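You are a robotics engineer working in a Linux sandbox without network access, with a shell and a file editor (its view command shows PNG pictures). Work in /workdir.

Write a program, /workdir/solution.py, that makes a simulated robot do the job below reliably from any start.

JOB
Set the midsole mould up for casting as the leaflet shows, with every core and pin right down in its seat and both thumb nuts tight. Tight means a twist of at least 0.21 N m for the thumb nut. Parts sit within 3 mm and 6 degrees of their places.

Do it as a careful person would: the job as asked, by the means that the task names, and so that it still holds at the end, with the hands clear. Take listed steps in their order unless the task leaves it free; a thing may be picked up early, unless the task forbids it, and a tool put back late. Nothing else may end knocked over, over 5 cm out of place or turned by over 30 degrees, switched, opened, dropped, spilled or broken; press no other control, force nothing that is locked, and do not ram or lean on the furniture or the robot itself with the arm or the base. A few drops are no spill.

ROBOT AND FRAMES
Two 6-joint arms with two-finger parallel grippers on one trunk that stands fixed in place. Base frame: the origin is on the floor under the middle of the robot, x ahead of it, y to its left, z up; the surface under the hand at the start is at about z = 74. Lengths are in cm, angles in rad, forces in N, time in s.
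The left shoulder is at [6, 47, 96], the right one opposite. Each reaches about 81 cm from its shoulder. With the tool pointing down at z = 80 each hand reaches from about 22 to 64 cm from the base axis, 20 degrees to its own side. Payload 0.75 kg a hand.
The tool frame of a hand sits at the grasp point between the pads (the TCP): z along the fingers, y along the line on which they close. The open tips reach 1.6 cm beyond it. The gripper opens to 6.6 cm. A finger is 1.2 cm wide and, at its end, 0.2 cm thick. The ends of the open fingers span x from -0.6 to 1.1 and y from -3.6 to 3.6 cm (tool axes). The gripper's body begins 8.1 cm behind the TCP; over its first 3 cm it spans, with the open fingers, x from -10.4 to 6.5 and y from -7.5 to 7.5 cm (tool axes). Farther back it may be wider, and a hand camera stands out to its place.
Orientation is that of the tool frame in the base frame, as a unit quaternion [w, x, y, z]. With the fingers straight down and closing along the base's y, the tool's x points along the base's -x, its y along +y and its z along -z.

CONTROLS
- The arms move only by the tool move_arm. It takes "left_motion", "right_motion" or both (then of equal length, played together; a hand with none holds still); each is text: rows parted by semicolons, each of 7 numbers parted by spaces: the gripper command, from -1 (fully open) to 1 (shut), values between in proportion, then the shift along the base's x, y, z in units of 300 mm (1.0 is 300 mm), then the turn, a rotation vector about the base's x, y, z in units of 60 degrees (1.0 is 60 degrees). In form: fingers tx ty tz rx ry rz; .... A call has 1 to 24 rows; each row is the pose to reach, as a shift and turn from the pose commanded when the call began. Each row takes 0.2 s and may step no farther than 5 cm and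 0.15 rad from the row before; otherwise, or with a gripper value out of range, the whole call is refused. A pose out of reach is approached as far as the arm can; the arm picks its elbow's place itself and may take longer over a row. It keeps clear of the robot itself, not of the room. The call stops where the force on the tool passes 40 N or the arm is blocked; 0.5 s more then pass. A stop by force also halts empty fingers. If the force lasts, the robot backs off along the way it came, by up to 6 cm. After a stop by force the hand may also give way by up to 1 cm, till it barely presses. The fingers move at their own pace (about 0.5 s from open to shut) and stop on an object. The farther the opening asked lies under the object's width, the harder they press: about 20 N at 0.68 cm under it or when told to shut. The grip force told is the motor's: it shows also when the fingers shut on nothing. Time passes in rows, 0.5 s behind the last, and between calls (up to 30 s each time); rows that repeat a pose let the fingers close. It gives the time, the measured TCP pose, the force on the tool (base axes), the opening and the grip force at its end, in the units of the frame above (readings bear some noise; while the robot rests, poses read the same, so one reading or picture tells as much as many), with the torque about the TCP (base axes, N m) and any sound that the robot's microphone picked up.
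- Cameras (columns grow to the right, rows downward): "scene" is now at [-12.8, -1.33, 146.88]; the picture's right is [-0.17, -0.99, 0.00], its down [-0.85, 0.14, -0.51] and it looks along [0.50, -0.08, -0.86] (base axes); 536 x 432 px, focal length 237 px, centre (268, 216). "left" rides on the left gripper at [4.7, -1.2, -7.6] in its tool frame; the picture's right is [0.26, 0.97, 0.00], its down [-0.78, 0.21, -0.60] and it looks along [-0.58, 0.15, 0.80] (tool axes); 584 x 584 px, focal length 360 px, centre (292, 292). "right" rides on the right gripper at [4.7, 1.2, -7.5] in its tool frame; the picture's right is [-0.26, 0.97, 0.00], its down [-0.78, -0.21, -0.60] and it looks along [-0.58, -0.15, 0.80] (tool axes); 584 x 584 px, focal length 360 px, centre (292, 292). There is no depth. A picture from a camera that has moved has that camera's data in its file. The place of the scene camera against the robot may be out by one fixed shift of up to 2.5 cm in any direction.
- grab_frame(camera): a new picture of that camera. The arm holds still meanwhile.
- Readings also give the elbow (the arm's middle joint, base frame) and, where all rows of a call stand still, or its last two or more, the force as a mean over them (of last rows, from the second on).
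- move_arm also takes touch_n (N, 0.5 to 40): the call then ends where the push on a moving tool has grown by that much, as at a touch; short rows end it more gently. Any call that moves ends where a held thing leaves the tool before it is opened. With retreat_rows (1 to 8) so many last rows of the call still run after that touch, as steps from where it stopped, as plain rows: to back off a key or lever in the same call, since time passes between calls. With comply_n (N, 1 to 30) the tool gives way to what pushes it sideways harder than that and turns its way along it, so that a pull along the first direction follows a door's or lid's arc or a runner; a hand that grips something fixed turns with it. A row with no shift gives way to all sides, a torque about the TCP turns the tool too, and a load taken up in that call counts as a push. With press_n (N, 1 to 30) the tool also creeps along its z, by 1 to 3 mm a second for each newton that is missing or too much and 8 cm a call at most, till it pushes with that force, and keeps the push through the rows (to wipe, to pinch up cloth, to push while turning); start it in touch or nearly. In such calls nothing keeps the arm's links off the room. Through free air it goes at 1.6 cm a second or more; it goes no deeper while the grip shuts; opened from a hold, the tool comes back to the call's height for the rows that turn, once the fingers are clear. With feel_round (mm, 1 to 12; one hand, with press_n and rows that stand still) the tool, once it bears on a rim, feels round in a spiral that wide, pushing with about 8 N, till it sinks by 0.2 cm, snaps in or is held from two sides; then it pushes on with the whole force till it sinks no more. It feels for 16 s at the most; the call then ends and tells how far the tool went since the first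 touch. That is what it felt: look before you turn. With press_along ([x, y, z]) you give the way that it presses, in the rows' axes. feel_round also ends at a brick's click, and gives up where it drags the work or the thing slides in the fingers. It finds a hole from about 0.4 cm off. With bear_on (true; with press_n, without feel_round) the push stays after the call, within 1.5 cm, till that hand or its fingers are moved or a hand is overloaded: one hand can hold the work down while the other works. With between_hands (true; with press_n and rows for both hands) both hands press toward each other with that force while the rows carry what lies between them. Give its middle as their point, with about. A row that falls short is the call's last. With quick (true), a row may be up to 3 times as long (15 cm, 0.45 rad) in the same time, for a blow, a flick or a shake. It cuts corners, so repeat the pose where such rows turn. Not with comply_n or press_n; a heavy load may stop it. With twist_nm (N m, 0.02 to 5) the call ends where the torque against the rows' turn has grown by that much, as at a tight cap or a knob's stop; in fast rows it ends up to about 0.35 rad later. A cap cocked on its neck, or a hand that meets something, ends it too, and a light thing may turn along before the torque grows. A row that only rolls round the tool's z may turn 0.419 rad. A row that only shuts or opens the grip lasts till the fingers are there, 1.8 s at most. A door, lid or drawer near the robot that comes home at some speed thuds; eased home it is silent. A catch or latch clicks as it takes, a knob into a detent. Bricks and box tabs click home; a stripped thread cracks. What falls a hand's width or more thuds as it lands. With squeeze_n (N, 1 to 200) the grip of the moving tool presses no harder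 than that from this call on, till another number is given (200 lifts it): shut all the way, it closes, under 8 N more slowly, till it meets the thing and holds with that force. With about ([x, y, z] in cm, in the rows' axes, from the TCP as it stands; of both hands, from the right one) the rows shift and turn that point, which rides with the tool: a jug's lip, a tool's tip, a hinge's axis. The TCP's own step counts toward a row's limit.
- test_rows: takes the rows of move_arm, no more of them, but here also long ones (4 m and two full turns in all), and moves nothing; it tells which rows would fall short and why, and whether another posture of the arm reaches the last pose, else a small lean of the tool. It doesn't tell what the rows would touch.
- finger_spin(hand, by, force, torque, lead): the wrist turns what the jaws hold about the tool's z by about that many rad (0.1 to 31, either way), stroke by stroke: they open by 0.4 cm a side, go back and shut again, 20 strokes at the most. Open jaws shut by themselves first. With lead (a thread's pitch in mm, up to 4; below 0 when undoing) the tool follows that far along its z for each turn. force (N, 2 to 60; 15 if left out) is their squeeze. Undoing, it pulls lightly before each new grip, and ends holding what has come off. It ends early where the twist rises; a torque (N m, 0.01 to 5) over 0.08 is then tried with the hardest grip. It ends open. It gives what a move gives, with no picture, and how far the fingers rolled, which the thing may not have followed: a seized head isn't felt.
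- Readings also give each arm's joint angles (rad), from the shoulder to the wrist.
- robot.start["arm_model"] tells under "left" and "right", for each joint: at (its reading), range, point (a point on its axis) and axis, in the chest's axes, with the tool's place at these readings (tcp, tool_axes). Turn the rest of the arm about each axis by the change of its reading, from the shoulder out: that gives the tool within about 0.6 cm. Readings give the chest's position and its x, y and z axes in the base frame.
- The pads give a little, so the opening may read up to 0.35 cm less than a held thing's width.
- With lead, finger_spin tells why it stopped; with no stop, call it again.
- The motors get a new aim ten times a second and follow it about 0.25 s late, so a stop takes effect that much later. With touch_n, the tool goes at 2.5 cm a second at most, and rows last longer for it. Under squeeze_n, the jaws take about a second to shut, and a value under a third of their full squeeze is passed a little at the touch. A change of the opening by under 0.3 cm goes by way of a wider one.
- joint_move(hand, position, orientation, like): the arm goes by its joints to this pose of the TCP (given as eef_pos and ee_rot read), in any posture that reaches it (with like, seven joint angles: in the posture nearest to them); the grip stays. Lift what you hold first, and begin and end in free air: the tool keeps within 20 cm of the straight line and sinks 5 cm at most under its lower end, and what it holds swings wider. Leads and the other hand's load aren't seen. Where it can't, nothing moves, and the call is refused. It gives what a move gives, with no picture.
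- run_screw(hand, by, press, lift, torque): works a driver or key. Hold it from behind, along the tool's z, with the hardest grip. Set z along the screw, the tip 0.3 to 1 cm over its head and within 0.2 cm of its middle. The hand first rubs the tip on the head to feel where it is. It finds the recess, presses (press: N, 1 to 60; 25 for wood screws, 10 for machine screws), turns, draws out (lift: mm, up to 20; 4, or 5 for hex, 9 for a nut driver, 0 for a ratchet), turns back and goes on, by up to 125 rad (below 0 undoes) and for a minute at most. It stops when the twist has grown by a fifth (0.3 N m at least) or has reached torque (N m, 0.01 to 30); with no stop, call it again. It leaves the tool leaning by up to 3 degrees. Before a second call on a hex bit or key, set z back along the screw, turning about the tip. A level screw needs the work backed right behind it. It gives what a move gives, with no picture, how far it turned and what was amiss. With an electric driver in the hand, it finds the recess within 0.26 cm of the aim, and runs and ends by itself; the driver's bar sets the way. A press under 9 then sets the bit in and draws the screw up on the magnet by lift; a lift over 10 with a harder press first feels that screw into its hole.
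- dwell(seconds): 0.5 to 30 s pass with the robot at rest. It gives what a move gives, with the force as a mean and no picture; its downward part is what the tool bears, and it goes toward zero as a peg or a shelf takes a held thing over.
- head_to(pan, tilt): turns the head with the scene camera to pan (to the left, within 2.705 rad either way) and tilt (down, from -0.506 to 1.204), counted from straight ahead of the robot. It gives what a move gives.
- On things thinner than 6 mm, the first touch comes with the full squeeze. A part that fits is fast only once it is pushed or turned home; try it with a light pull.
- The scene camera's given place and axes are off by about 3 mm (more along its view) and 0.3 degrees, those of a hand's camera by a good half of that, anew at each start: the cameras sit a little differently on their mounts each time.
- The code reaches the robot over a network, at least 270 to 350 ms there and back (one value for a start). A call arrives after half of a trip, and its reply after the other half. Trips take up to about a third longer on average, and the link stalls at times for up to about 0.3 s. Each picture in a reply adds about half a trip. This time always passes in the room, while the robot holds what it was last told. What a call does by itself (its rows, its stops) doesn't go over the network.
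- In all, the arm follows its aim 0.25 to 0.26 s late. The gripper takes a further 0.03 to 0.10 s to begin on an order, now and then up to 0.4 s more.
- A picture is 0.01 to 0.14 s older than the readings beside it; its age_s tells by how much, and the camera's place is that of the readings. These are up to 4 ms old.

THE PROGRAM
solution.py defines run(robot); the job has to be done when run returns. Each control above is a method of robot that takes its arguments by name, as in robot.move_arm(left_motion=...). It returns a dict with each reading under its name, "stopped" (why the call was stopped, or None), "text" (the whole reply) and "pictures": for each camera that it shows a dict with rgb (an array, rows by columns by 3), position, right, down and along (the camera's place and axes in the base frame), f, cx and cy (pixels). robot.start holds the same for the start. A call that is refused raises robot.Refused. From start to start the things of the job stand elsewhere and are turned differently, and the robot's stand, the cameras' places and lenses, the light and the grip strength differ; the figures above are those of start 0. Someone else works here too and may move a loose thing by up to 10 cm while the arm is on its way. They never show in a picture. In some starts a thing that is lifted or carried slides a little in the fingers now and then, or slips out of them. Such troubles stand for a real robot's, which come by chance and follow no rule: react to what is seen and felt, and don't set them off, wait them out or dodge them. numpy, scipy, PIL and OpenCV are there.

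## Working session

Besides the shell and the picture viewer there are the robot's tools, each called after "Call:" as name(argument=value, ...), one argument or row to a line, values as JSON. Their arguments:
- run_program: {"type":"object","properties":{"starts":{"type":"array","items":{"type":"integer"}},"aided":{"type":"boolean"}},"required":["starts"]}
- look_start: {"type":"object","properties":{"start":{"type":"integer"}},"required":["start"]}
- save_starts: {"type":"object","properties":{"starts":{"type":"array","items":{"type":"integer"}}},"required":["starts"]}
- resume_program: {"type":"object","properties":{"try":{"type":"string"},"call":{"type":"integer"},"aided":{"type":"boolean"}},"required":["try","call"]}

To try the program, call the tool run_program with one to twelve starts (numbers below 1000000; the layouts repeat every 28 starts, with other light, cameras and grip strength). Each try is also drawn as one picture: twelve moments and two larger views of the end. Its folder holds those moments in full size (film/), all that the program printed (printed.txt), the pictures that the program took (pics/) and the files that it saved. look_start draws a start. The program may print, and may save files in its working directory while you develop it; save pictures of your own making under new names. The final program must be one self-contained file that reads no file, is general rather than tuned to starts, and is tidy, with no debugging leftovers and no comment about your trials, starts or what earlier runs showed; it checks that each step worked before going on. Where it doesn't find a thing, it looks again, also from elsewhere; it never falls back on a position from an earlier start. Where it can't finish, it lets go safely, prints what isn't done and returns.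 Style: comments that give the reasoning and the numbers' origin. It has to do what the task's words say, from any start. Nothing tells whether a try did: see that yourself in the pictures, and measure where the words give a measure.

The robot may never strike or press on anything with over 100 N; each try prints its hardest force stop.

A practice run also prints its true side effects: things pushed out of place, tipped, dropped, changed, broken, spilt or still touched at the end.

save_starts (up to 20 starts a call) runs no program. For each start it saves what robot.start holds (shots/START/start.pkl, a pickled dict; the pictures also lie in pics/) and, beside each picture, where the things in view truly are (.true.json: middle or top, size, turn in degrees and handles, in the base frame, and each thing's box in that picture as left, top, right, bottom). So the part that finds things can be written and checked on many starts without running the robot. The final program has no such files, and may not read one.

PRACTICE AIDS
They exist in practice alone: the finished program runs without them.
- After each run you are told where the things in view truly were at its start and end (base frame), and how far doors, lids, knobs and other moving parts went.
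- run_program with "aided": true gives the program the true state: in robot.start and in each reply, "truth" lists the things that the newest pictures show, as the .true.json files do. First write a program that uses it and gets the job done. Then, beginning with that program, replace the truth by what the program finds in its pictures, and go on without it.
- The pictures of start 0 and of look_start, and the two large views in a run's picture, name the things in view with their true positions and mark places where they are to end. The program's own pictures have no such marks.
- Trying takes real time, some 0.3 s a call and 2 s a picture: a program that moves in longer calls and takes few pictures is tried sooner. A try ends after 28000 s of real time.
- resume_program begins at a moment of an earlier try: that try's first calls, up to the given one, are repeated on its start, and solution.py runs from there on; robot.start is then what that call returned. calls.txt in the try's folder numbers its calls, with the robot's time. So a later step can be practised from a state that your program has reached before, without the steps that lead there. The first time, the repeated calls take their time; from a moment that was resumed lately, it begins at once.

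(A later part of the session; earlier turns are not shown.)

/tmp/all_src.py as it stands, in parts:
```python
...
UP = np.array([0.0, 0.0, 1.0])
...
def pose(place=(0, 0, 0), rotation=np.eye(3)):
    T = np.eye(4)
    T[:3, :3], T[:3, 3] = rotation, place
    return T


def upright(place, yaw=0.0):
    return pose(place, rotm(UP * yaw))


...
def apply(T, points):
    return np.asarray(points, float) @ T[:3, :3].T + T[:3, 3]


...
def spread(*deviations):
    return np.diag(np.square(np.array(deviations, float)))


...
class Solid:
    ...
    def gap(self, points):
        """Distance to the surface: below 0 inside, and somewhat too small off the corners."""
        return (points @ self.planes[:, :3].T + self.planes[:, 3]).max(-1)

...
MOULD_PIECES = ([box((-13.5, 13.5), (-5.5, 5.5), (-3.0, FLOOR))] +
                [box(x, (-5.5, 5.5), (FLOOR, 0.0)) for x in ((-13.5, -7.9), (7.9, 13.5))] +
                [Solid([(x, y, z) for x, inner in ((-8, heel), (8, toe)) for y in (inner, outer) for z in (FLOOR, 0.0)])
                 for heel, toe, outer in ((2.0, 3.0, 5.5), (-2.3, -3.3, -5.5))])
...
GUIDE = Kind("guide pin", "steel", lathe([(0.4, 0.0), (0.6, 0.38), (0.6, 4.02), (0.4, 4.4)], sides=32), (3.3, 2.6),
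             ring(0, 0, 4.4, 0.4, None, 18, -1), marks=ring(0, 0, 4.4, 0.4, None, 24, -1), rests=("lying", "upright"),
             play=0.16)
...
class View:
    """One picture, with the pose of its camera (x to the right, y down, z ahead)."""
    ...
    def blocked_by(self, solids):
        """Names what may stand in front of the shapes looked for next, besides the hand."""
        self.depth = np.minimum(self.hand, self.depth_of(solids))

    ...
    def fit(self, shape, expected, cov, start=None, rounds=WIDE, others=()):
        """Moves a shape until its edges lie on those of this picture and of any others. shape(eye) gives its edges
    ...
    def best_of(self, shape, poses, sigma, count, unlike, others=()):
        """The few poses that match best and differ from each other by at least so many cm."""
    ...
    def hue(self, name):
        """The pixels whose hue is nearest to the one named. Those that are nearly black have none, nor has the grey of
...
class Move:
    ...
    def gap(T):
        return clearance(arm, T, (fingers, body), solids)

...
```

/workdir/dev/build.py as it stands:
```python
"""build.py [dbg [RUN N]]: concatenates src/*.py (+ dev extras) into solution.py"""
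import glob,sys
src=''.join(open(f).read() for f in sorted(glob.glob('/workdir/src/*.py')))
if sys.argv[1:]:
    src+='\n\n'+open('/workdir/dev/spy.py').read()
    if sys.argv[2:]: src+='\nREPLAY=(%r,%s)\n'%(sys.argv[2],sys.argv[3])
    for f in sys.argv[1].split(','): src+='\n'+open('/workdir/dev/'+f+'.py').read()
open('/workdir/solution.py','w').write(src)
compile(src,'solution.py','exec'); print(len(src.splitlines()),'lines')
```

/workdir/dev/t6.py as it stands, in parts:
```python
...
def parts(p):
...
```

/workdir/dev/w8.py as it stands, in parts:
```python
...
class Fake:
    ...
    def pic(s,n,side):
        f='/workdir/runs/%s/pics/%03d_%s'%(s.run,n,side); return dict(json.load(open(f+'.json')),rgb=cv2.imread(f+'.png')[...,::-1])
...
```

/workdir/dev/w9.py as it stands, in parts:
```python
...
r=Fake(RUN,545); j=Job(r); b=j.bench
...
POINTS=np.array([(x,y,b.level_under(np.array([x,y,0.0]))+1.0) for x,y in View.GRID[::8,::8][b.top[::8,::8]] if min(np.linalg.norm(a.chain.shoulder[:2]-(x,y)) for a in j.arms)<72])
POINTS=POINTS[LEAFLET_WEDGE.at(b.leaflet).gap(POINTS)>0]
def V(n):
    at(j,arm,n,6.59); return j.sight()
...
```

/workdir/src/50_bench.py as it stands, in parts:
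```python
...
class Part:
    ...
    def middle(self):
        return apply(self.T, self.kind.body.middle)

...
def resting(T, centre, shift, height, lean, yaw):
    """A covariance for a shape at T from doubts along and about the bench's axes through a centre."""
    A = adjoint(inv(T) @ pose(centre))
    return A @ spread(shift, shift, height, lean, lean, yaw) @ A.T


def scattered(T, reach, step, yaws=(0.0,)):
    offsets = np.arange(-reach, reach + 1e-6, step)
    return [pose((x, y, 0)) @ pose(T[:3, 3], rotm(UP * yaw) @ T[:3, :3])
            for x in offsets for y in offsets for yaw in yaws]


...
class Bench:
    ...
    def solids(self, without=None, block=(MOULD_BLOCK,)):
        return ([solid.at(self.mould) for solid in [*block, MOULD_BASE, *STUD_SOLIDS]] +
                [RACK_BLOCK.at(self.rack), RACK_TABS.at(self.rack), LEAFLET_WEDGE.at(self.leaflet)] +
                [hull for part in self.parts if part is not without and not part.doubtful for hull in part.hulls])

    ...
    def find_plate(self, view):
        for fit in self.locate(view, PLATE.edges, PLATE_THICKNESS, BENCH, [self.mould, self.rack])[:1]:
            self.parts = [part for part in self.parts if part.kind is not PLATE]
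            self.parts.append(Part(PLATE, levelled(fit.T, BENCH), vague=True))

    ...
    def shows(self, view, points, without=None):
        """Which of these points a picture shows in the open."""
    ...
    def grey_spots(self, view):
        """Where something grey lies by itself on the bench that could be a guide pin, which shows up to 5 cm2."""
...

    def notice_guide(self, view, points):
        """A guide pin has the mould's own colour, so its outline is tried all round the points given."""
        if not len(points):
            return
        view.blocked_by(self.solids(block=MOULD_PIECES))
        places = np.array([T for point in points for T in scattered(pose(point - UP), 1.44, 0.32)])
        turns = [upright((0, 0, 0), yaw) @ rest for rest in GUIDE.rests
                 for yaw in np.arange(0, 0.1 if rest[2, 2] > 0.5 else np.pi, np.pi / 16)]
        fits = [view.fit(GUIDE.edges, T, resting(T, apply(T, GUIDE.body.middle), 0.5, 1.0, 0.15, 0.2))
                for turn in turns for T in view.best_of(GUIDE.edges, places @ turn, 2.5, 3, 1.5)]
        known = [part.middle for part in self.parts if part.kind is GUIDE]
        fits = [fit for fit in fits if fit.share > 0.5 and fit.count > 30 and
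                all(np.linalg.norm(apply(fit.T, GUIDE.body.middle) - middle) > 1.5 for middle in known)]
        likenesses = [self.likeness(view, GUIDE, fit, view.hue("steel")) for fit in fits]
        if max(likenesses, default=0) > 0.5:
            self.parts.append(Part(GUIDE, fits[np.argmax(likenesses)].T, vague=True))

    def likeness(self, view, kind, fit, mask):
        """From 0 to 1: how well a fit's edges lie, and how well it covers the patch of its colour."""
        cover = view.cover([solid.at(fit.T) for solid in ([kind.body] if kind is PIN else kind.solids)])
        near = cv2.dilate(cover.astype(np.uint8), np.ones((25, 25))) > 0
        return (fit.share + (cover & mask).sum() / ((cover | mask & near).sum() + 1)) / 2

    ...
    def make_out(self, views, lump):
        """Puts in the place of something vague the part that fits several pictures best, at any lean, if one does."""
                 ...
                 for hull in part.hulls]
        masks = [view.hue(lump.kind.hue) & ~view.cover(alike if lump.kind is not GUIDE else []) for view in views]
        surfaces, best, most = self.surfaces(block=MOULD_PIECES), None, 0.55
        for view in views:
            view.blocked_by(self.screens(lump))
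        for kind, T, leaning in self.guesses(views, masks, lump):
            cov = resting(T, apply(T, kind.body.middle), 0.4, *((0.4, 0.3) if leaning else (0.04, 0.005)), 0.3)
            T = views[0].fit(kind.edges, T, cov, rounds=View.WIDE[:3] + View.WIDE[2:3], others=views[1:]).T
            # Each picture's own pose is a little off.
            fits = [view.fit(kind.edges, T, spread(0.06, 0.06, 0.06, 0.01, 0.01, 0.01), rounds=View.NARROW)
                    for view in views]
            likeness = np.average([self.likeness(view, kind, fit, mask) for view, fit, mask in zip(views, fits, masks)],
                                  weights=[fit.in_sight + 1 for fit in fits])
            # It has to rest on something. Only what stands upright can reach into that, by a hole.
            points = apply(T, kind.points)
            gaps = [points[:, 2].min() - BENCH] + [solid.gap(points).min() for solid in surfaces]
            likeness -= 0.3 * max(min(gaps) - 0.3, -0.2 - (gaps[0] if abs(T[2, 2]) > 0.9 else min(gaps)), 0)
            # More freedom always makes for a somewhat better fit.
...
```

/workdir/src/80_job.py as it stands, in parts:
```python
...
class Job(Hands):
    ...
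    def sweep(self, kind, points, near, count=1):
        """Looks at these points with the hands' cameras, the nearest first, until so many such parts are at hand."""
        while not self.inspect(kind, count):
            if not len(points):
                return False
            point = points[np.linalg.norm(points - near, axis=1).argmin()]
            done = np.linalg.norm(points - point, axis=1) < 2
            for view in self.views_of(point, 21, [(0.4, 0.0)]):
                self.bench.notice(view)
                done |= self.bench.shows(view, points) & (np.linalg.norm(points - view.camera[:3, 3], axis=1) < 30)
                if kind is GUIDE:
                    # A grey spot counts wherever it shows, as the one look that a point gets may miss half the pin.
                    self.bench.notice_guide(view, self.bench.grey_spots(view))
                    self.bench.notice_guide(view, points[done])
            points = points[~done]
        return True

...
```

View /workdir/view/a.png

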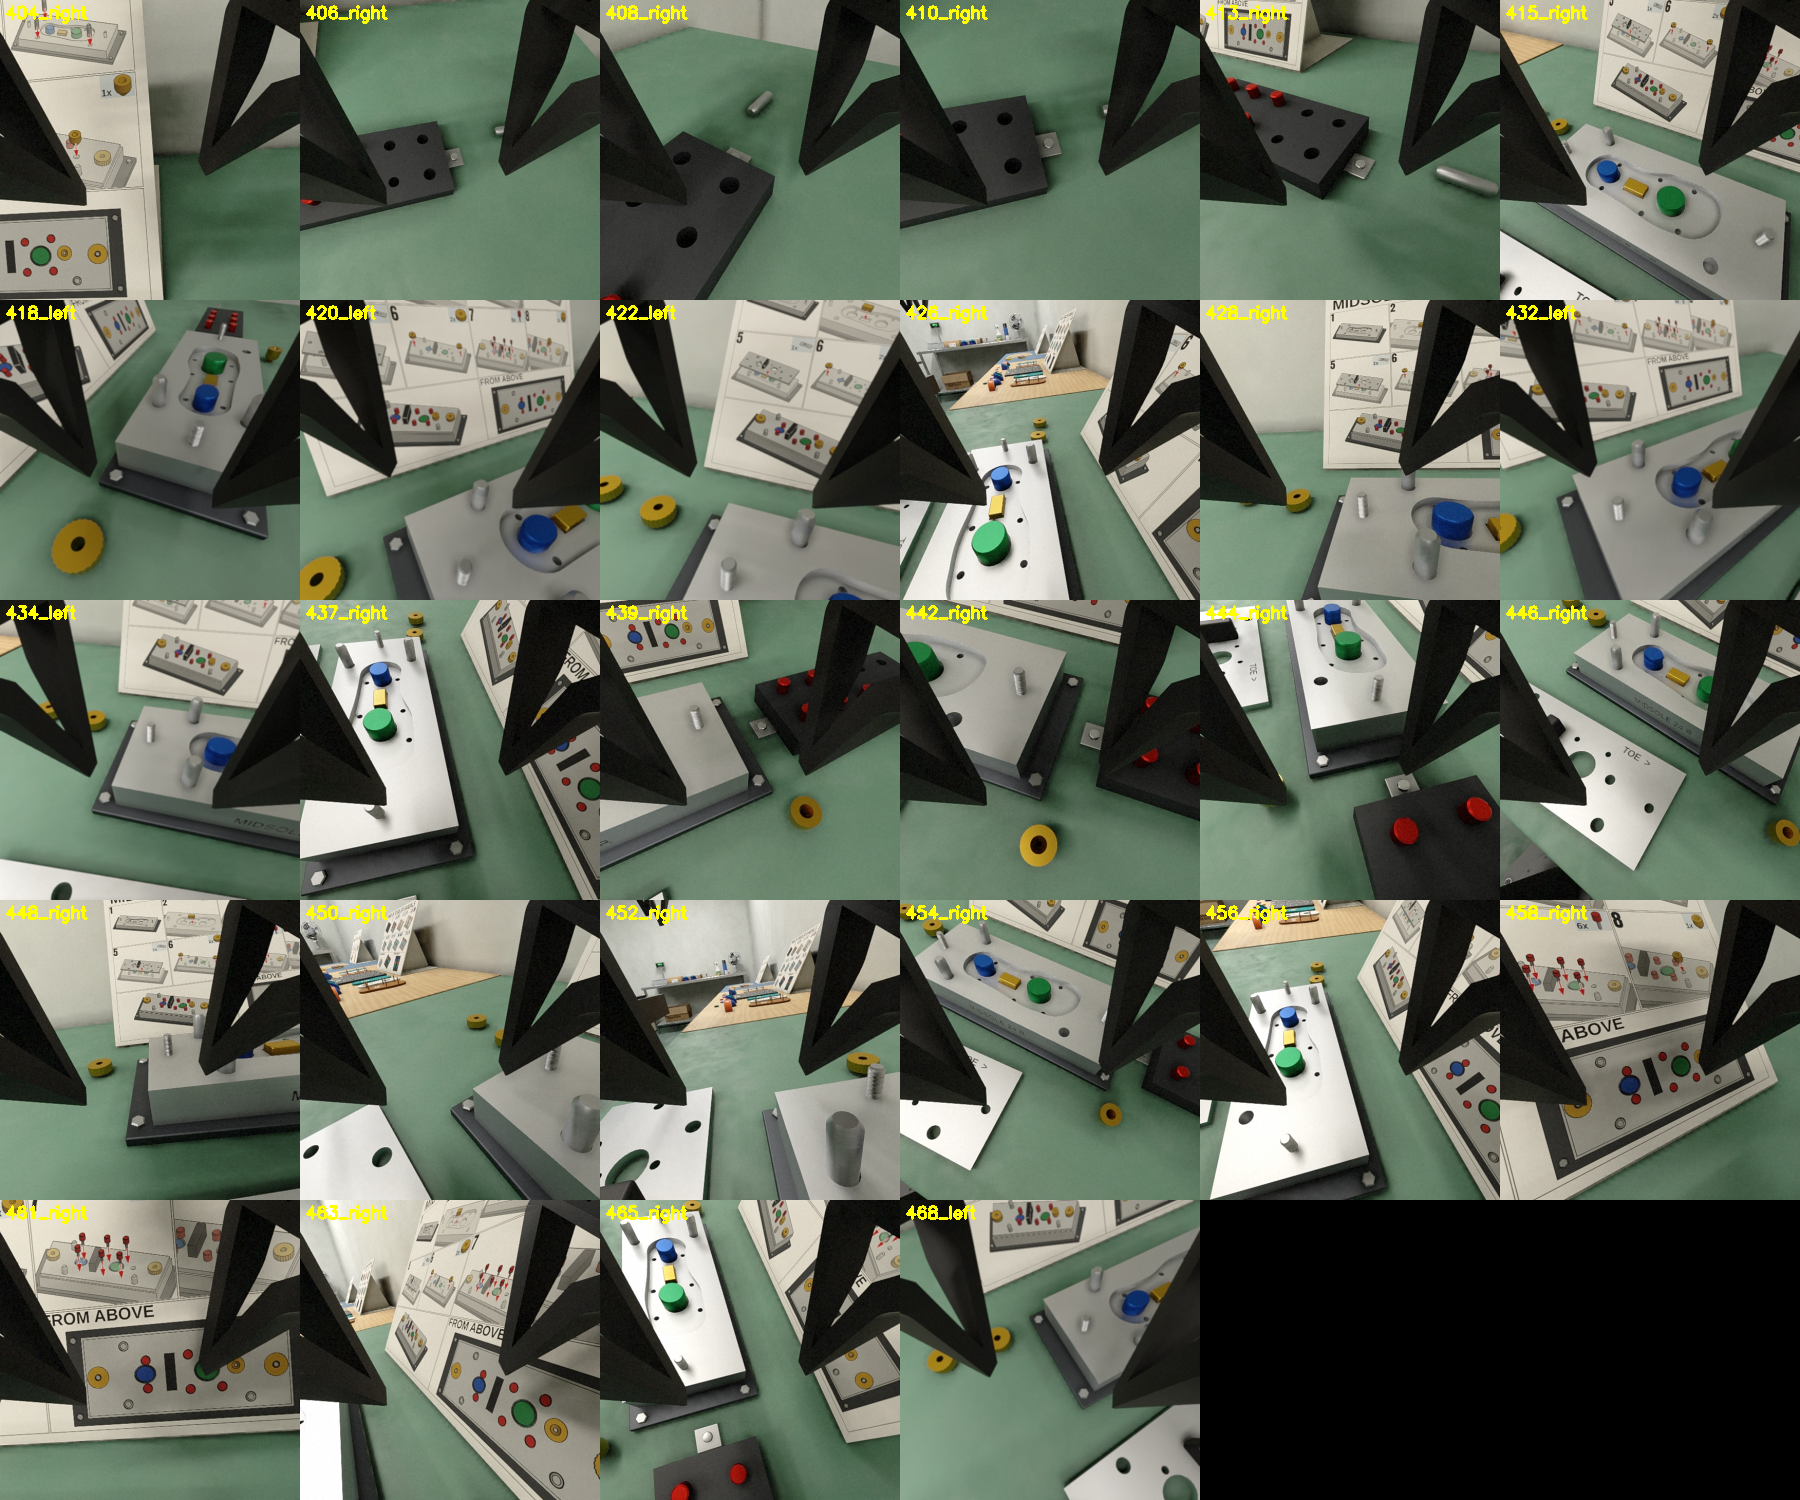

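```bash
cd /workdir; cat > /tmp/t4.py <<'E'
import sys; sys.argv.append('x')
exec(open('/workdir/dev/w9.py').read())
b.find_plate(View(r.pic(5,'scene')))
seated=[p for p in b.parts if p.kind is GUIDE]; print([p.middle for p in seated])
v=V(446); done=b.shows(v,POINTS)&(np.linalg.norm(POINTS-v.camera[:3,3],axis=1)<30); k=len(b.parts)
vs=[V(n) for n in (448,450,452)]
near=min(seated,key=lambda p:p.middle[0])
for off in ((0,0,1.8),(0.5,0.5,1.5)):
    l=Part(GUIDE,pose(off)@near.T,vague=True); b.parts.append(l); b.make_out(vs,l); print('dup',[(p.middle,p.T[:3,2]) for p in b.parts[k:]],flush=True); b.parts=b.parts[:k]
v=V(207); print(b.notice_guide(v,b.grey_spots(v)))
vs=[V(n) for n in (408,410,413)]; b.make_out(vs,b.parts[-1]); print('made out',[(p.middle,p.T[:3,2]) for p in b.parts[k:]],flush=True)
E
timeout 100 python3 /tmp/t4.py | tail -5
python3 - <<'E'
p='src/50_bench.py'; s=open(p).read()
old=s[s.index('    def notice_guide('):s.index('    def likeness(')]
new='''    def notice_guide(self, view, points):
        """A guide pin has the mould's own colour, so its outline is tried all round the points given. Tells whether
        it fits anywhere."""
        if not len(points):
            return False
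        view.blocked_by(self.solids(block=MOULD_PIECES))
        places = np.array([T for point in points for T in scattered(pose(point - UP), 1.44, 0.32)])
        turns = [upright((0, 0, 0), yaw) @ rest for rest in GUIDE.rests
                 for yaw in np.arange(0, 0.1 if rest[2, 2] > 0.5 else np.pi, np.pi / 16)]
        fits = [view.fit(GUIDE.edges, T, resting(T, apply(T, GUIDE.body.middle), 0.5, 1.0, 0.15, 0.2))
                for turn in turns for T in view.best_of(GUIDE.edges, places @ turn, 2.5, 3, 1.5)]
        known = [part.middle for part in self.parts if part.kind is GUIDE]
        fits = [fit for fit in fits if fit.share > 0.5 and fit.count > 30 and
                all(np.linalg.norm(apply(fit.T, GUIDE.body.middle) - middle) > 1.5 for middle in known)]
        likenesses = [self.likeness(view, GUIDE, fit, view.hue("steel")) for fit in fits]
        found = max(likenesses, default=0) > 0.5
        if found:
            self.parts.append(Part(GUIDE, fits[np.argmax(likenesses)].T, vague=True))
        return found

'''
s=s.replace(old,new)
old='''            # Each picture's own pose is a little off.
            fits = [view.fit(kind.edges, T, spread(0.06'''
assert old in s
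s=s.replace(old,'''            # A fit that has wandered onto a guide pin already known isn't another one.
            if kind is GUIDE and any(hull.gap(apply(T, kind.body.middle)) < 0 for hull in alike):
                continue
'''+old)
open(p,'w').write(s)
p='src/80_job.py'; s=open(p).read()
old=s[s.index('                if kind is GUIDE:\n                    # A grey spot'):s.index('            points = points[~done]')]
s=s.replace(old,'''                # A grey spot counts wherever it shows, since the one look that a point gets may miss half of a pin.
                if kind is GUIDE and not self.bench.notice_guide(view, self.bench.grey_spots(view)):
                    self.bench.notice_guide(view, points[done])
''')
open(p,'w').write(s)
E
timeout 100 python3 /tmp/t4.py | tail -5; diff -r old/src043 src
```

```text
[array([51.89 ,  1.034, 78.2  ]), array([44.09 ,  1.033, 78.2  ])]
dup []
dup []
None
made out [(array([ 50.853, -55.621,  74.369]), array([-0.104,  0.987,  0.12 ]))]
[array([51.89 ,  1.034, 78.2  ]), array([44.09 ,  1.033, 78.2  ])]
dup []
dup []
True
made out [(array([ 50.853, -55.621,  74.369]), array([-0.104,  0.987,  0.12 ]))]
diff -r old/src043/50_bench.py src/50_bench.py
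219a220,229
>     def grey_spots(self, view):
>         """Where something grey lies by itself on the bench that could be a guide pin, which shows up to 5 cm2."""
>         solids, spots = self.solids(), []
>         for pixel, area in view.patches(view.hue("steel")):
>             point = view.on_level(pixel, BENCH + 1.0)
>             if (1.5 < area * (apply(inv(view.camera), point)[2] / view.f) ** 2 < 8 and self.bears(point) and
>                     min(solid.gap(point) for solid in solids) > 1.5 and self.shows(view, point[None]).all()):
>                 spots.append(point)
>         return np.reshape(spots, (-1, 3))
> 
221c231,234
<         """A guide pin has the mould's own colour, so its outline is tried all round the points that are shown."""
---
>         """A guide pin has the mould's own colour, so its outline is tried all round the points given. Tells whether
>         it fits anywhere."""
>         if not len(points):
>             return False
232c245,246
<         if max(likenesses, default=0) > 0.5:
---
>         found = max(likenesses, default=0) > 0.5
>         if found:
233a248
>         return found
308a324,326
>             # A fit that has wandered onto a guide pin already known isn't another one.
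>             if kind is GUIDE and any(hull.gap(apply(T, kind.body.middle)) < 0 for hull in alike):
>                 continue
diff -r old/src043/80_job.py src/80_job.py
99c99,100
<                 if kind is GUIDE:
---
>                 # A grey spot counts wherever it shows, since the one look that a point gets may miss half of a pin.
>                 if kind is GUIDE and not self.bench.notice_guide(view, self.bench.grey_spots(view)):
122a124,125
>         if kind is GUIDE:
>             self.sweep(kind, bench.grey_spots(view), near)
```

```bash
cd /workdir; python3 dev/build.py; python3 dev/unused.py; awk 'length>120' solution.py; python3 -m py_compile solution.py && diff old/final043.py solution.py | grep -c '^[<>]'; cp solution.py old/final045.py; rm -rf old/src045; cp -r src old/src045; md5sum solution.py; grep -n "open(\|pickle\|import" solution.py
```

```text
2549 lines
[('_', 673)]
undefined []
27
abe9e14621c462c6ef911728b17fbbf7  solution.py
5:from contextlib import suppress
6:from itertools import product
8:import cv2
9:import numpy as np
10:from scipy.interpolate import CubicSpline
11:from scipy.spatial import ConvexHull
12:from scipy.spatial.transform import Rotation
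```

Call:
run_program(
  starts=[545,555,556,557,558,559,560,561,562,563,564,565],
)

```text
start 545: the program ran to its end; ended at 1770 s after 802 calls; force stops 0; side effects: none; picture: runs/046_start545/film.png
truly, at the start (base frame, cm): core pin middle [46.8, -28.4, 76.0], turned -90.0 degrees; core pin middle [51.2, -28.4, 76.0], turned -90.0 degrees; core pin middle [46.8, -32.2, 76.0], turned -90.0 degrees; core pin middle [51.2, -32.2, 76.0], turned -90.0 degrees; core pin middle [46.8, -36.0, 76.0], turned -90.0 degrees; core pin middle [51.2, -36.0, 76.0], turned -90.0 degrees; sprue bush middle [39.3, -23.3, 75.1], turned 38.0 degrees; guide pin middle [51.2, -39.8, 77.0], turned -90.0 degrees; guide pin middle [46.8, -43.6, 77.0], turned -90.0 degrees; guide pin middle [51.2, -43.6, 77.0], turned -90.0 degrees; heel core middle [30.5, -26.7, 75.1], turned 28.0 degrees; ball core middle [41.8, -29.5, 75.1], turned 178.0 degrees; arch core middle [35.4, -35.2, 74.6], turned -91.0 degrees; cover plate middle [33.0, -0.2, 75.6], turned -86.0 degrees; thumb nut middle [53.6, 13.1, 74.7], turned -90.0 degrees; thumb nut middle [54.4, 19.9, 74.7], turned 165.0 degrees
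truly, at the end (base frame, cm): core pin middle [46.2, -11.8, 78.2], turned -75.0 degrees; core pin middle [50.3, -2.0, 78.2], turned 2.0 degrees; core pin middle [46.6, -2.1, 78.2], turned -8.0 degrees; core pin middle [50.7, -7.7, 78.2], turned -12.0 degrees; sprue bush middle [48.8, -13.8, 79.0], turned 16.0 degrees; guide pin middle [44.6, -15.2, 78.2], turned -39.0 degrees; guide pin middle [44.6, 0.7, 78.2], turned -68.0 degrees; heel core middle [48.5, -1.8, 77.5], turned 90.0 degrees; ball core middle [48.5, -9.9, 77.5], turned -87.0 degrees; cover plate middle [48.6, -7.1, 79.4], turned -90.0 degrees; thumb nut middle [48.5, 4.6, 79.3], turned -89.0 degrees; thumb nut middle [48.5, -18.6, 79.3], turned 127.0 degrees; right outsole middle [52.5, 66.5, 75.5], turned -93.0 degrees
stopped in row 8 (right hand): the held thing left the tool; the commanded pose is now the measured one
the ball core is turned in its seat

start 555: the program ran to its end; ended at 1793 s after 788 calls; force stops 0; side effects: none; picture: runs/046_start555/film.png
truly, at the start (base frame, cm): core pin middle [46.8, -28.4, 76.0], turned -90.0 degrees; core pin middle [46.8, -32.2, 76.0], turned -90.0 degrees; core pin middle [51.2, -32.2, 76.0], turned -90.0 degrees; core pin middle [46.8, -36.0, 76.0], turned -90.0 degrees; core pin middle [51.2, -36.0, 76.0], turned -90.0 degrees; sprue bush middle [42.7, -41.1, 75.1], turned 155.0 degrees; guide pin middle [51.2, -39.8, 77.0], turned -90.0 degrees; guide pin middle [46.8, -43.6, 77.0], turned -90.0 degrees; guide pin middle [51.2, -43.6, 77.0], turned -90.0 degrees; heel core middle [34.6, -20.1, 75.1], turned 37.0 degrees; ball core middle [34.1, -29.0, 75.1], turned -125.0 degrees; arch core middle [43.5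, -29.3, 74.6], turned -104.0 degrees; cover plate middle [33.8, -1.6, 75.6], turned -96.0 degrees; thumb nut middle [45.2, 20.9, 74.7], turned 110.0 degrees; thumb nut middle [57.7, 20.2, 74.7], turned -10.0 degrees; leaflet middle [69.7, -4.8, 87.3], turned -91.0 degrees
truly, at the end (base frame, cm): core pin middle [46.2, -11.7, 78.2], turned -61.0 degrees; core pin middle [50.4, -2.1, 78.2], turned -66.0 degrees; core pin middle [46.1, -7.6, 78.2], turned -47.0 degrees; core pin middle [46.6, -2.0, 78.2], turned -11.0 degrees; core pin middle [51.1, -11.7, 78.2], turned -68.0 degrees; core pin middle [50.7, -7.7, 78.2], turned -21.0 degrees; sprue bush middle [48.9, -13.8, 79.0], turned 163.0 degrees; guide pin middle [44.6, -15.3, 78.2], turned -48.0 degrees; ball core middle [48.5, -9.9, 77.5], turned -90.0 degrees; cover plate middle [48.6, -7.1, 79.4], turned -90.0 degrees; thumb nut middle [48.5, -18.6, 79.3], turned 82.0 degrees; thumb nut middle [48.5, 4.6, 79.3], turned -2.0 degrees; right outsole middle [52.5, 66.5, 75.5], turned -93.0 degrees

start 556: the program ran to its end; ended at 1063 s after 402 calls; force stops 0; side effects: none; picture: runs/046_start556/film.png
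truly, at the start (base frame, cm): core pin middle [41.8, -32.2, 76.0], turned -90.0 degrees; core pin middle [46.2, -32.2, 76.0], turned -90.0 degrees; core pin middle [41.8, -36.0, 76.0], turned -90.0 degrees; core pin middle [46.2, -36.0, 76.0], turned -90.0 degrees; sprue bush middle [30.7, -47.9, 75.1], turned 124.0 degrees; guide pin middle [46.2, -39.8, 77.0], turned -90.0 degrees; guide pin middle [41.8, -43.6, 77.0], turned -90.0 degrees; guide pin middle [46.2, -43.6, 77.0], turned -90.0 degrees; heel core middle [31.5, -8.1, 75.1], turned -99.0 degrees; ball core middle [29.1, -27.1, 75.1], turned -65.0 degrees; arch core middle [34.6, -42.4, 74.6], turned -69.0 degrees; cover plate middle [28.4, 9.2, 75.6], turned -85.0 degrees; thumb nut middle [51.9, 14.6, 74.7], turned 161.0 degrees; thumb nut middle [49.6, 22.6, 74.7], turned 149.0 degrees; leaflet middle [68.9, -1.4, 87.3], turned -87.0 degrees
truly, at the end (base frame, cm): core pin middle [46.2, -36.0, 76.0], turned -90.0 degrees; sprue bush middle [30.7, -47.9, 75.1], turned 124.0 degrees; guide pin middle [47.4, 0.8, 78.2], turned 14.0 degrees; guide pin middle [39.6, 0.8, 78.2], turned -46.0 degrees; heel core middle [43.5, -1.8, 77.5], turned -91.0 degrees; ball core middle [43.5, -9.9, 77.5], turned -90.0 degrees; cover plate middle [43.5, -7.0, 79.4], turned -91.0 degrees; thumb nut middle [51.9, 14.6, 74.7], turned 161.0 degrees; thumb nut middle [49.6, 22.6, 74.7], turned 149.0 degrees; right outsole middle [47.5, 66.5, 75.5], turned -93.0 degrees
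the ball core has slipped out
the ball core is turned in its seat
the cover plate doesn't go in
the cover plate isn't where it was
the cover plate can't be gripped where it lies
the cover plate can't be gripped where it lies
the cover plate can't be gripped where it lies
the cover plate can't be gripped where it lies
the cover plate can't be gripped where it lies
the cover plate can't be gripped where it lies
the cover plate can't be gripped where it lies
the cover plate can't be gripped where it lies
the cover plate can't be gripped where it lies
the cover plate can't be gripped where it lies
the cover plate can't be gripped where it lies
the cover plate can't be gripped where it lies
the cover plate can't be gripped where it lies
the cover plate can't be gripped where it lies
Gave up: the cover plate couldn't be seated
Not done: cover plate, thumb nut, thumb nut, core pin, core pin, core pin, core pin, core pin, core pin, sprue bush

start 557: the program ran to its end; ended at 1880 s after 803 calls; force stops 0; side effects: none; picture: runs/046_start557/film.png
truly, at the start (base frame, cm): core pin middle [41.8, -28.4, 76.0], turned -90.0 degrees; core pin middle [41.8, -32.2, 76.0], turned -90.0 degrees; core pin middle [41.8, -36.0, 76.0], turned -90.0 degrees; core pin middle [46.2, -36.0, 76.0], turned -90.0 degrees; sprue bush middle [56.2, -41.5, 75.1], turned 6.0 degrees; guide pin middle [46.2, -39.8, 77.0], turned -90.0 degrees; guide pin middle [41.8, -43.6, 77.0], turned -90.0 degrees; guide pin middle [46.2, -43.6, 77.0], turned -90.0 degrees; heel core middle [33.2, -29.2, 75.1], turned 57.0 degrees; ball core middle [32.8, -22.6, 75.1], turned -93.0 degrees; arch core middle [34.7, -34.3, 74.6], turned -59.0 degrees; cover plate middle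 [28.3, 0.3, 75.6], turned -88.0 degrees; thumb nut middle [43.6, 23.5, 74.7], turned 23.0 degrees; thumb nut middle [56.9, 21.4, 74.7], turned 6.0 degrees; leaflet middle [66.4, -15.1, 87.3], turned -85.0 degrees
truly, at the end (base frame, cm): core pin middle [41.1, -7.6, 78.2], turned -66.0 degrees; core pin middle [41.2, -11.6, 78.2], turned -91.0 degrees; ball core middle [43.5, -9.9, 77.5], turned -90.0 degrees; cover plate middle [43.6, -6.9, 79.4], turned -90.0 degrees; thumb nut middle [43.5, -18.6, 79.3], turned 78.0 degrees; thumb nut middle [43.5, 4.6, 79.3], turned 1.0 degrees; right outsole middle [47.5, 66.5, 75.5], turned -93.0 degrees
stopped in row 8 (left hand): the held thing left the tool; the commanded pose is now the measured one
stopped in row 7 (right hand): the held thing left the tool; the commanded pose is now the measured one

start 558: the program ran to its end; ended at 1959 s after 915 calls; force stops 0; side effects: none; picture: runs/046_start558/film.png
truly, at the start (base frame, cm): core pin middle [56.2, -37.2, 76.0], turned -90.0 degrees; core pin middle [51.8, -41.0, 76.0], turned -90.0 degrees; core pin middle [56.2, -41.0, 76.0], turned -90.0 degrees; sprue bush middle [31.3, -40.9, 75.1], turned 51.0 degrees; guide pin middle [56.2, -44.8, 77.0], turned -90.0 degrees; guide pin middle [51.8, -48.6, 77.0], turned -90.0 degrees; guide pin middle [56.2, -48.6, 77.0], turned -90.0 degrees; heel core middle [39.4, -29.8, 75.1], turned 3.0 degrees; ball core middle [42.8, -21.6, 75.1], turned 71.0 degrees; arch core middle [37.0, -42.6, 74.6], turned -63.0 degrees; cover plate middle [39.4, -4.2, 75.6], turned -93.0 degrees; thumb nut middle [53.1, 16.4, 74.7], turned -160.0 degrees
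truly, at the end (base frame, cm): core pin middle [51.2, -16.7, 78.2], turned -66.0 degrees; core pin middle [55.3, -7.0, 78.2], turned 14.0 degrees; core pin middle [55.6, -12.6, 78.2], turned 13.0 degrees; core pin middle [51.6, -7.0, 78.2], turned -1.0 degrees; sprue bush middle [53.7, -18.7, 79.0], turned 145.0 degrees; guide pin middle [49.6, -20.2, 78.2], turned -45.0 degrees; ball core middle [53.5, -14.9, 77.5], turned 91.0 degrees; cover plate middle [53.4, -12.1, 79.4], turned -90.0 degrees; thumb nut middle [53.5, -23.6, 79.3], turned 152.0 degrees; thumb nut middle [53.5, -0.4, 79.3], turned -1.0 degrees; right outsole middle [57.5, 61.5, 75.5], turned -93.0 degrees

start 559: the program ran to its end; ended at 2078 s after 872 calls; force stops 0; side effects: none; picture: runs/046_start559/film.png
truly, at the start (base frame, cm): core pin middle [45.7, -25.0, 74.6], turned 125.0 degrees; core pin middle [51.2, -28.4, 76.0], turned -90.0 degrees; core pin middle [46.8, -32.2, 76.0], turned -90.0 degrees; core pin middle [51.2, -32.2, 76.0], turned -90.0 degrees; core pin middle [46.8, -36.0, 76.0], turned -90.0 degrees; core pin middle [51.2, -36.0, 76.0], turned -90.0 degrees; sprue bush middle [38.0, -44.7, 75.1], turned -37.0 degrees; guide pin middle [51.2, -39.8, 77.0], turned -90.0 degrees; guide pin middle [46.8, -43.6, 77.0], turned -90.0 degrees; guide pin middle [51.2, -43.6, 77.0], turned -90.0 degrees; heel core middle [31.7, -21.6, 75.1], turned -47.0 degrees; ball core middle [39.7, -28.4, 75.1], turned -77.0 degrees; arch core middle [30.6, -30.2, 74.6], turned -60.0 degrees; cover plate middle [34.5, 0.0, 75.6], turned -89.0 degrees; thumb nut middle [46.1, 17.0, 74.7], turned -82.0 degrees; thumb nut middle [67.5, 18.6, 74.7],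 turned -151.0 degrees
truly, at the end (base frame, cm): core pin middle [46.1, -7.7, 78.2], turned -43.0 degrees; sprue bush middle [48.9, -13.6, 79.0], turned -107.0 degrees; guide pin middle [44.6, -15.2, 78.2], turned -58.0 degrees; ball core middle [48.5, -9.9, 77.5], turned -90.0 degrees; cover plate middle [48.6, -7.1, 79.4], turned -90.0 degrees; thumb nut middle [48.5, 4.6, 79.3], turned -71.0 degrees; thumb nut middle [48.5, -18.6, 79.3], turned 27.0 degrees; right outsole middle [52.5, 66.5, 75.5], turned -93.0 degrees
the arch core isn't where it was
the fingers didn't close on the core pin
the fingers didn't close on the core pin

start 560: the program ran to its end; ended at 1709 s after 752 calls; force stops 0; side effects: none; picture: runs/046_start560/film.png
truly, at the start (base frame, cm): core pin middle [46.8, -28.4, 76.0], turned -90.0 degrees; core pin middle [46.8, -32.2, 76.0], turned -90.0 degrees; core pin middle [51.2, -32.2, 76.0], turned -90.0 degrees; core pin middle [46.8, -36.0, 76.0], turned -90.0 degrees; core pin middle [51.2, -36.0, 76.0], turned -90.0 degrees; sprue bush middle [40.3, -30.7, 75.1], turned -110.0 degrees; guide pin middle [51.2, -39.8, 77.0], turned -90.0 degrees; guide pin middle [46.8, -43.6, 77.0], turned -90.0 degrees; guide pin middle [51.2, -43.6, 77.0], turned -90.0 degrees; heel core middle [32.1, -17.1, 75.1], turned -75.0 degrees; ball core middle [29.8, -25.6, 75.1], turned 146.0 degrees; arch core middle [33.1, -33.8, 74.6], turned -19.0 degrees; cover plate middle [34.4, 0.7, 75.6], turned -92.0 degrees; thumb nut middle [42.1, 20.4, 74.7], turned 68.0 degrees; thumb nut middle [54.2, 16.9, 74.7], turned 123.0 degrees; leaflet middle [72.8, -9.8, 87.3], turned -84.0 degrees
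truly, at the end (base frame, cm): core pin middle [51.1, -11.8, 78.2], turned -88.0 degrees; core pin middle [50.3, -2.1, 78.2], turned -57.0 degrees; core pin middle [46.6, -2.0, 78.2], turned -47.0 degrees; core pin middle [50.7, -7.6, 78.2], turned -44.0 degrees; sprue bush middle [48.9, -13.7, 79.0], turned -132.0 degrees; guide pin middle [44.6, 0.8, 78.2], turned -75.0 degrees; guide pin middle [44.6, -15.2, 78.2], turned -75.0 degrees; heel core middle [48.5, -1.9, 77.5], turned -90.0 degrees; ball core middle [48.5, -9.9, 77.5], turned 89.0 degrees; cover plate middle [48.6, -7.1, 79.4], turned -90.0 degrees; thumb nut middle [48.5, -18.6, 79.3], turned 39.0 degrees; thumb nut middle [48.5, 4.6, 79.3], turned 140.0 degrees; right outsole middle [52.5, 66.5, 75.5], turned -93.0 degrees

start 561: the program ran to its end; ended at 1828 s after 818 calls; force stops 0; side effects: none; picture: runs/046_start561/film.png
truly, at the start (base frame, cm): core pin middle [46.8, -32.2, 76.0], turned -90.0 degrees; core pin middle [51.2, -32.2, 76.0], turned -90.0 degrees; core pin middle [46.8, -36.0, 76.0], turned -90.0 degrees; core pin middle [51.2, -36.0, 76.0], turned -90.0 degrees; sprue bush middle [30.2, -37.0, 75.1], turned 133.0 degrees; guide pin middle [51.2, -39.8, 77.0], turned -90.0 degrees; guide pin middle [46.8, -43.6, 77.0], turned -90.0 degrees; guide pin middle [51.2, -43.6, 77.0], turned -90.0 degrees; heel core middle [30.6, -18.5, 75.1], turned 8.0 degrees; ball core middle [39.1, -26.3, 75.1], turned -87.0 degrees; arch core middle [35.6, -35.2, 74.6], turned -161.0 degrees; cover plate middle [33.2, 5.2, 75.6], turned -88.0 degrees; thumb nut middle [37.5, 27.8, 74.7], turned -121.0 degrees; leaflet middle [70.0, -9.7, 87.3], turned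 -79.0 degrees
truly, at the end (base frame, cm): core pin middle [51.1, -11.8, 78.2], turned -90.0 degrees; core pin middle [50.3, -2.0, 78.2], turned -67.0 degrees; core pin middle [46.1, -7.7, 78.2], turned -67.0 degrees; core pin middle [46.6, -2.0, 78.2], turned -45.0 degrees; core pin middle [50.7, -7.7, 78.2], turned -44.0 degrees; guide pin middle [44.6, 0.8, 78.2], turned -75.0 degrees; guide pin middle [44.6, -15.2, 78.2], turned -75.0 degrees; heel core middle [48.5, -1.8, 77.5], turned -90.0 degrees; ball core middle [48.5, -9.9, 77.5], turned -91.0 degrees; cover plate middle [48.6, -7.1, 79.4], turned -90.0 degrees; thumb nut middle [48.5, -18.6, 79.3], turned 109.0 degrees; thumb nut middle [48.5, 4.6, 79.3], turned -118.0 degrees; right outsole middle [52.5, 66.5, 75.5], turned -93.0 degrees

start 562: the program ran to its end; ended at 1782 s after 780 calls; force stops 0; side effects: none; picture: runs/046_start562/film.png
truly, at the start (base frame, cm): core pin middle [46.8, -28.4, 76.0], turned -90.0 degrees; core pin middle [51.2, -28.4, 76.0], turned -90.0 degrees; core pin middle [46.8, -32.2, 76.0], turned -90.0 degrees; core pin middle [51.2, -32.2, 76.0], turned -90.0 degrees; core pin middle [46.8, -36.0, 76.0], turned -90.0 degrees; core pin middle [51.2, -36.0, 76.0], turned -90.0 degrees; sprue bush middle [35.1, -17.3, 75.1], turned 50.0 degrees; guide pin middle [51.2, -39.8, 77.0], turned -90.0 degrees; guide pin middle [46.8, -43.6, 77.0], turned -90.0 degrees; guide pin middle [51.2, -43.6, 77.0], turned -90.0 degrees; heel core middle [30.7, -23.5, 75.1], turned 157.0 degrees; ball core middle [42.5, -31.2, 75.1], turned -109.0 degrees; arch core middle [36.9, -26.5, 74.6], turned -91.0 degrees; cover plate middle [33.0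, 0.1, 75.6], turned -85.0 degrees; thumb nut middle [38.7, 23.5, 74.7], turned -148.0 degrees; thumb nut middle [52.4, 18.2, 74.7], turned 93.0 degrees
truly, at the end (base frame, cm): core pin middle [46.2, -11.7, 78.2], turned -59.0 degrees; core pin middle [50.3, -2.1, 78.2], turned -67.0 degrees; core pin middle [46.1, -7.6, 78.2], turned -44.0 degrees; core pin middle [50.7, -7.7, 78.2], turned -23.0 degrees; core pin middle [46.6, -2.0, 78.2], turned -13.0 degrees; sprue bush middle [48.8, -13.7, 79.0], turned 1.0 degrees; guide pin middle [44.6, -15.2, 78.2], turned -48.0 degrees; heel core middle [48.4, -1.9, 77.5], turned 90.0 degrees; ball core middle [48.5, -10.0, 77.5], turned -90.0 degrees; cover plate middle [48.6, -7.0, 79.4], turned -90.0 degrees; thumb nut middle [48.5, 4.6, 79.3], turned -90.0 degrees; thumb nut middle [48.5, -18.6, 79.3], turned 81.0 degrees; right outsole middle [52.5, 66.5, 75.5], turned -93.0 degrees

start 563: the program ran to its end; ended at 1987 s after 857 calls; force stops 0; side effects: none; picture: runs/046_start563/film.png
truly, at the start (base frame, cm): core pin middle [46.8, -28.4, 76.0], turned -90.0 degrees; core pin middle [51.2, -28.4, 76.0], turned -90.0 degrees; core pin middle [46.8, -32.2, 76.0], turned -90.0 degrees; core pin middle [51.2, -32.2, 76.0], turned -90.0 degrees; core pin middle [46.8, -36.0, 76.0], turned -90.0 degrees; core pin middle [51.2, -36.0, 76.0], turned -90.0 degrees; sprue bush middle [40.5, -30.8, 75.1], turned -175.0 degrees; guide pin middle [51.2, -39.8, 77.0], turned -90.0 degrees; guide pin middle [46.8, -43.6, 77.0], turned -90.0 degrees; guide pin middle [51.2, -43.6, 77.0], turned -90.0 degrees; heel core middle [35.1, -23.4, 75.1], turned -94.0 degrees; ball core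 middle [33.0, -32.3, 75.1], turned -104.0 degrees; arch core middle [28.1, -24.0, 74.6], turned -92.0 degrees; cover plate middle [35.6, 7.1, 75.6], turned 81.0 degrees; thumb nut middle [48.8, 26.5, 74.7], turned 88.0 degrees; thumb nut middle [48.7, 15.8, 74.7], turned 178.0 degrees
truly, at the end (base frame, cm): core pin middle [46.2, -11.7, 78.2], turned -80.0 degrees; core pin middle [50.3, -2.0, 78.2], turned -69.0 degrees; core pin middle [46.1, -7.6, 78.2], turned -41.0 degrees; core pin middle [50.7, -7.6, 78.2], turned -24.0 degrees; core pin middle [51.1, -11.7, 78.2], turned -63.0 degrees; core pin middle [46.6, -2.1, 78.2], turned -22.0 degrees; sprue bush middle [48.9, -13.7, 79.0], turned 129.0 degrees; ball core middle [48.5, -9.9, 77.5], turned -90.0 degrees; cover plate middle [48.6, -7.1, 79.4], turned -90.0 degrees; thumb nut middle [48.5, 4.6, 79.3], turned 62.0 degrees; thumb nut middle [48.5, -18.6, 79.3], turned 108.0 degrees; right outsole middle [52.5, 66.5, 75.5], turned -93.0 degrees
the thumb nut isn't where it was

start 564: the program ran to its end; ended at 1944 s after 869 calls; force stops 0; side effects: none; picture: runs/046_start564/film.png
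truly, at the start (base frame, cm): core pin middle [46.8, -28.4, 76.0], turned -90.0 degrees; core pin middle [51.2, -28.4, 76.0], turned -90.0 degrees; core pin middle [46.8, -32.2, 76.0], turned -90.0 degrees; core pin middle [51.2, -32.2, 76.0], turned -90.0 degrees; core pin middle [46.8, -36.0, 76.0], turned -90.0 degrees; core pin middle [51.2, -36.0, 76.0], turned -90.0 degrees; sprue bush middle [56.0, -11.7, 75.1], turned -97.0 degrees; guide pin middle [51.2, -39.8, 77.0], turned -90.0 degrees; guide pin middle [46.8, -43.6, 77.0], turned -90.0 degrees; guide pin middle [51.2, -43.6, 77.0], turned -90.0 degrees; heel core middle [37.7, -24.0, 75.1], turned -116.0 degrees; ball core middle [30.1, -26.9, 75.1], turned 153.0 degrees; arch core middle [41.0, -42.0, 74.6], turned -54.0 degrees; cover plate middle [33.5, 8.2, 75.6], turned 85.0 degrees; thumb nut middle [46.4, 15.4, 74.7], turned 11.0 degrees; thumb nut middle [59.5, 15.8, 74.7], turned -18.0 degrees
truly, at the end (base frame, cm): core pin middle [46.2, -11.8, 78.2], turned -68.0 degrees; core pin middle [50.3, -2.0, 78.2], turned 6.0 degrees; core pin middle [46.1, -7.6, 78.2], turned -40.0 degrees; core pin middle [46.6, -2.0, 78.2], turned 8.0 degrees; core pin middle [50.7, -7.6, 78.2], turned 14.0 degrees; guide pin middle [44.6, -15.3, 78.2], turned -68.0 degrees; guide pin middle [44.6, 0.8, 78.2], turned -6.0 degrees; heel core middle [48.5, -1.9, 77.5], turned 90.0 degrees; ball core middle [48.5, -9.9, 77.5], turned -90.0 degrees; cover plate middle [48.6, -7.1, 79.4], turned -90.0 degrees; thumb nut middle [48.5, 4.6, 79.3], turned 17.0 degrees; thumb nut middle [48.5, -18.6, 79.3], turned -29.0 degrees; right outsole middle [52.5, 66.5, 75.5], turned -93.0 degrees

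start 565: the program ran to its end; ended at 1798 s after 791 calls; force stops 0; side effects: none; picture: runs/046_start565/film.png
truly, at the start (base frame, cm): core pin middle [51.8, -28.4, 76.0], turned -90.0 degrees; core pin middle [56.2, -28.4, 76.0], turned -90.0 degrees; core pin middle [51.8, -32.2, 76.0], turned -90.0 degrees; core pin middle [56.2, -32.2, 76.0], turned -90.0 degrees; core pin middle [51.8, -36.0, 76.0], turned -90.0 degrees; core pin middle [56.2, -36.0, 76.0], turned -90.0 degrees; sprue bush middle [61.9, -17.7, 75.1], turned -70.0 degrees; guide pin middle [56.2, -39.8, 77.0], turned -90.0 degrees; guide pin middle [51.8, -43.6, 77.0], turned -90.0 degrees; guide pin middle [56.2, -43.6, 77.0], turned -90.0 degrees; heel core middle [44.4, -31.9, 75.1], turned -162.0 degrees; ball core middle [41.4, -23.3, 75.1], turned 4.0 degrees; arch core middle [45.6, -27.6, 74.6], turned -1.0 degrees; cover plate middle [38.3, -0.7, 75.6], turned -91.0 degrees; thumb nut middle [58.0, 11.5, 74.7], turned 27.0 degrees; thumb nut middle [57.0, 20.4, 74.7], turned 16.0 degrees
truly, at the end (base frame, cm): core pin middle [56.1, -11.7, 78.2], turned -65.0 degrees; core pin middle [55.4, -2.0, 78.2], turned -86.0 degrees; core pin middle [51.2, -11.8, 78.2], turned -68.0 degrees; core pin middle [55.7, -7.6, 78.2], turned -58.0 degrees; core pin middle [51.1, -7.6, 78.2], turned -36.0 degrees; core pin middle [51.6, -2.0, 78.2], turned -45.0 degrees; sprue bush middle [53.9, -13.6, 79.0], turned -77.0 degrees; ball core middle [53.5, -9.9, 77.5], turned 90.0 degrees; cover plate middle [53.6, -7.1, 79.4], turned -90.0 degrees; thumb nut middle [53.5, 4.6, 79.3], turned 66.0 degrees; thumb nut middle [53.5, -18.6, 79.3], turned -19.0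 degrees
```

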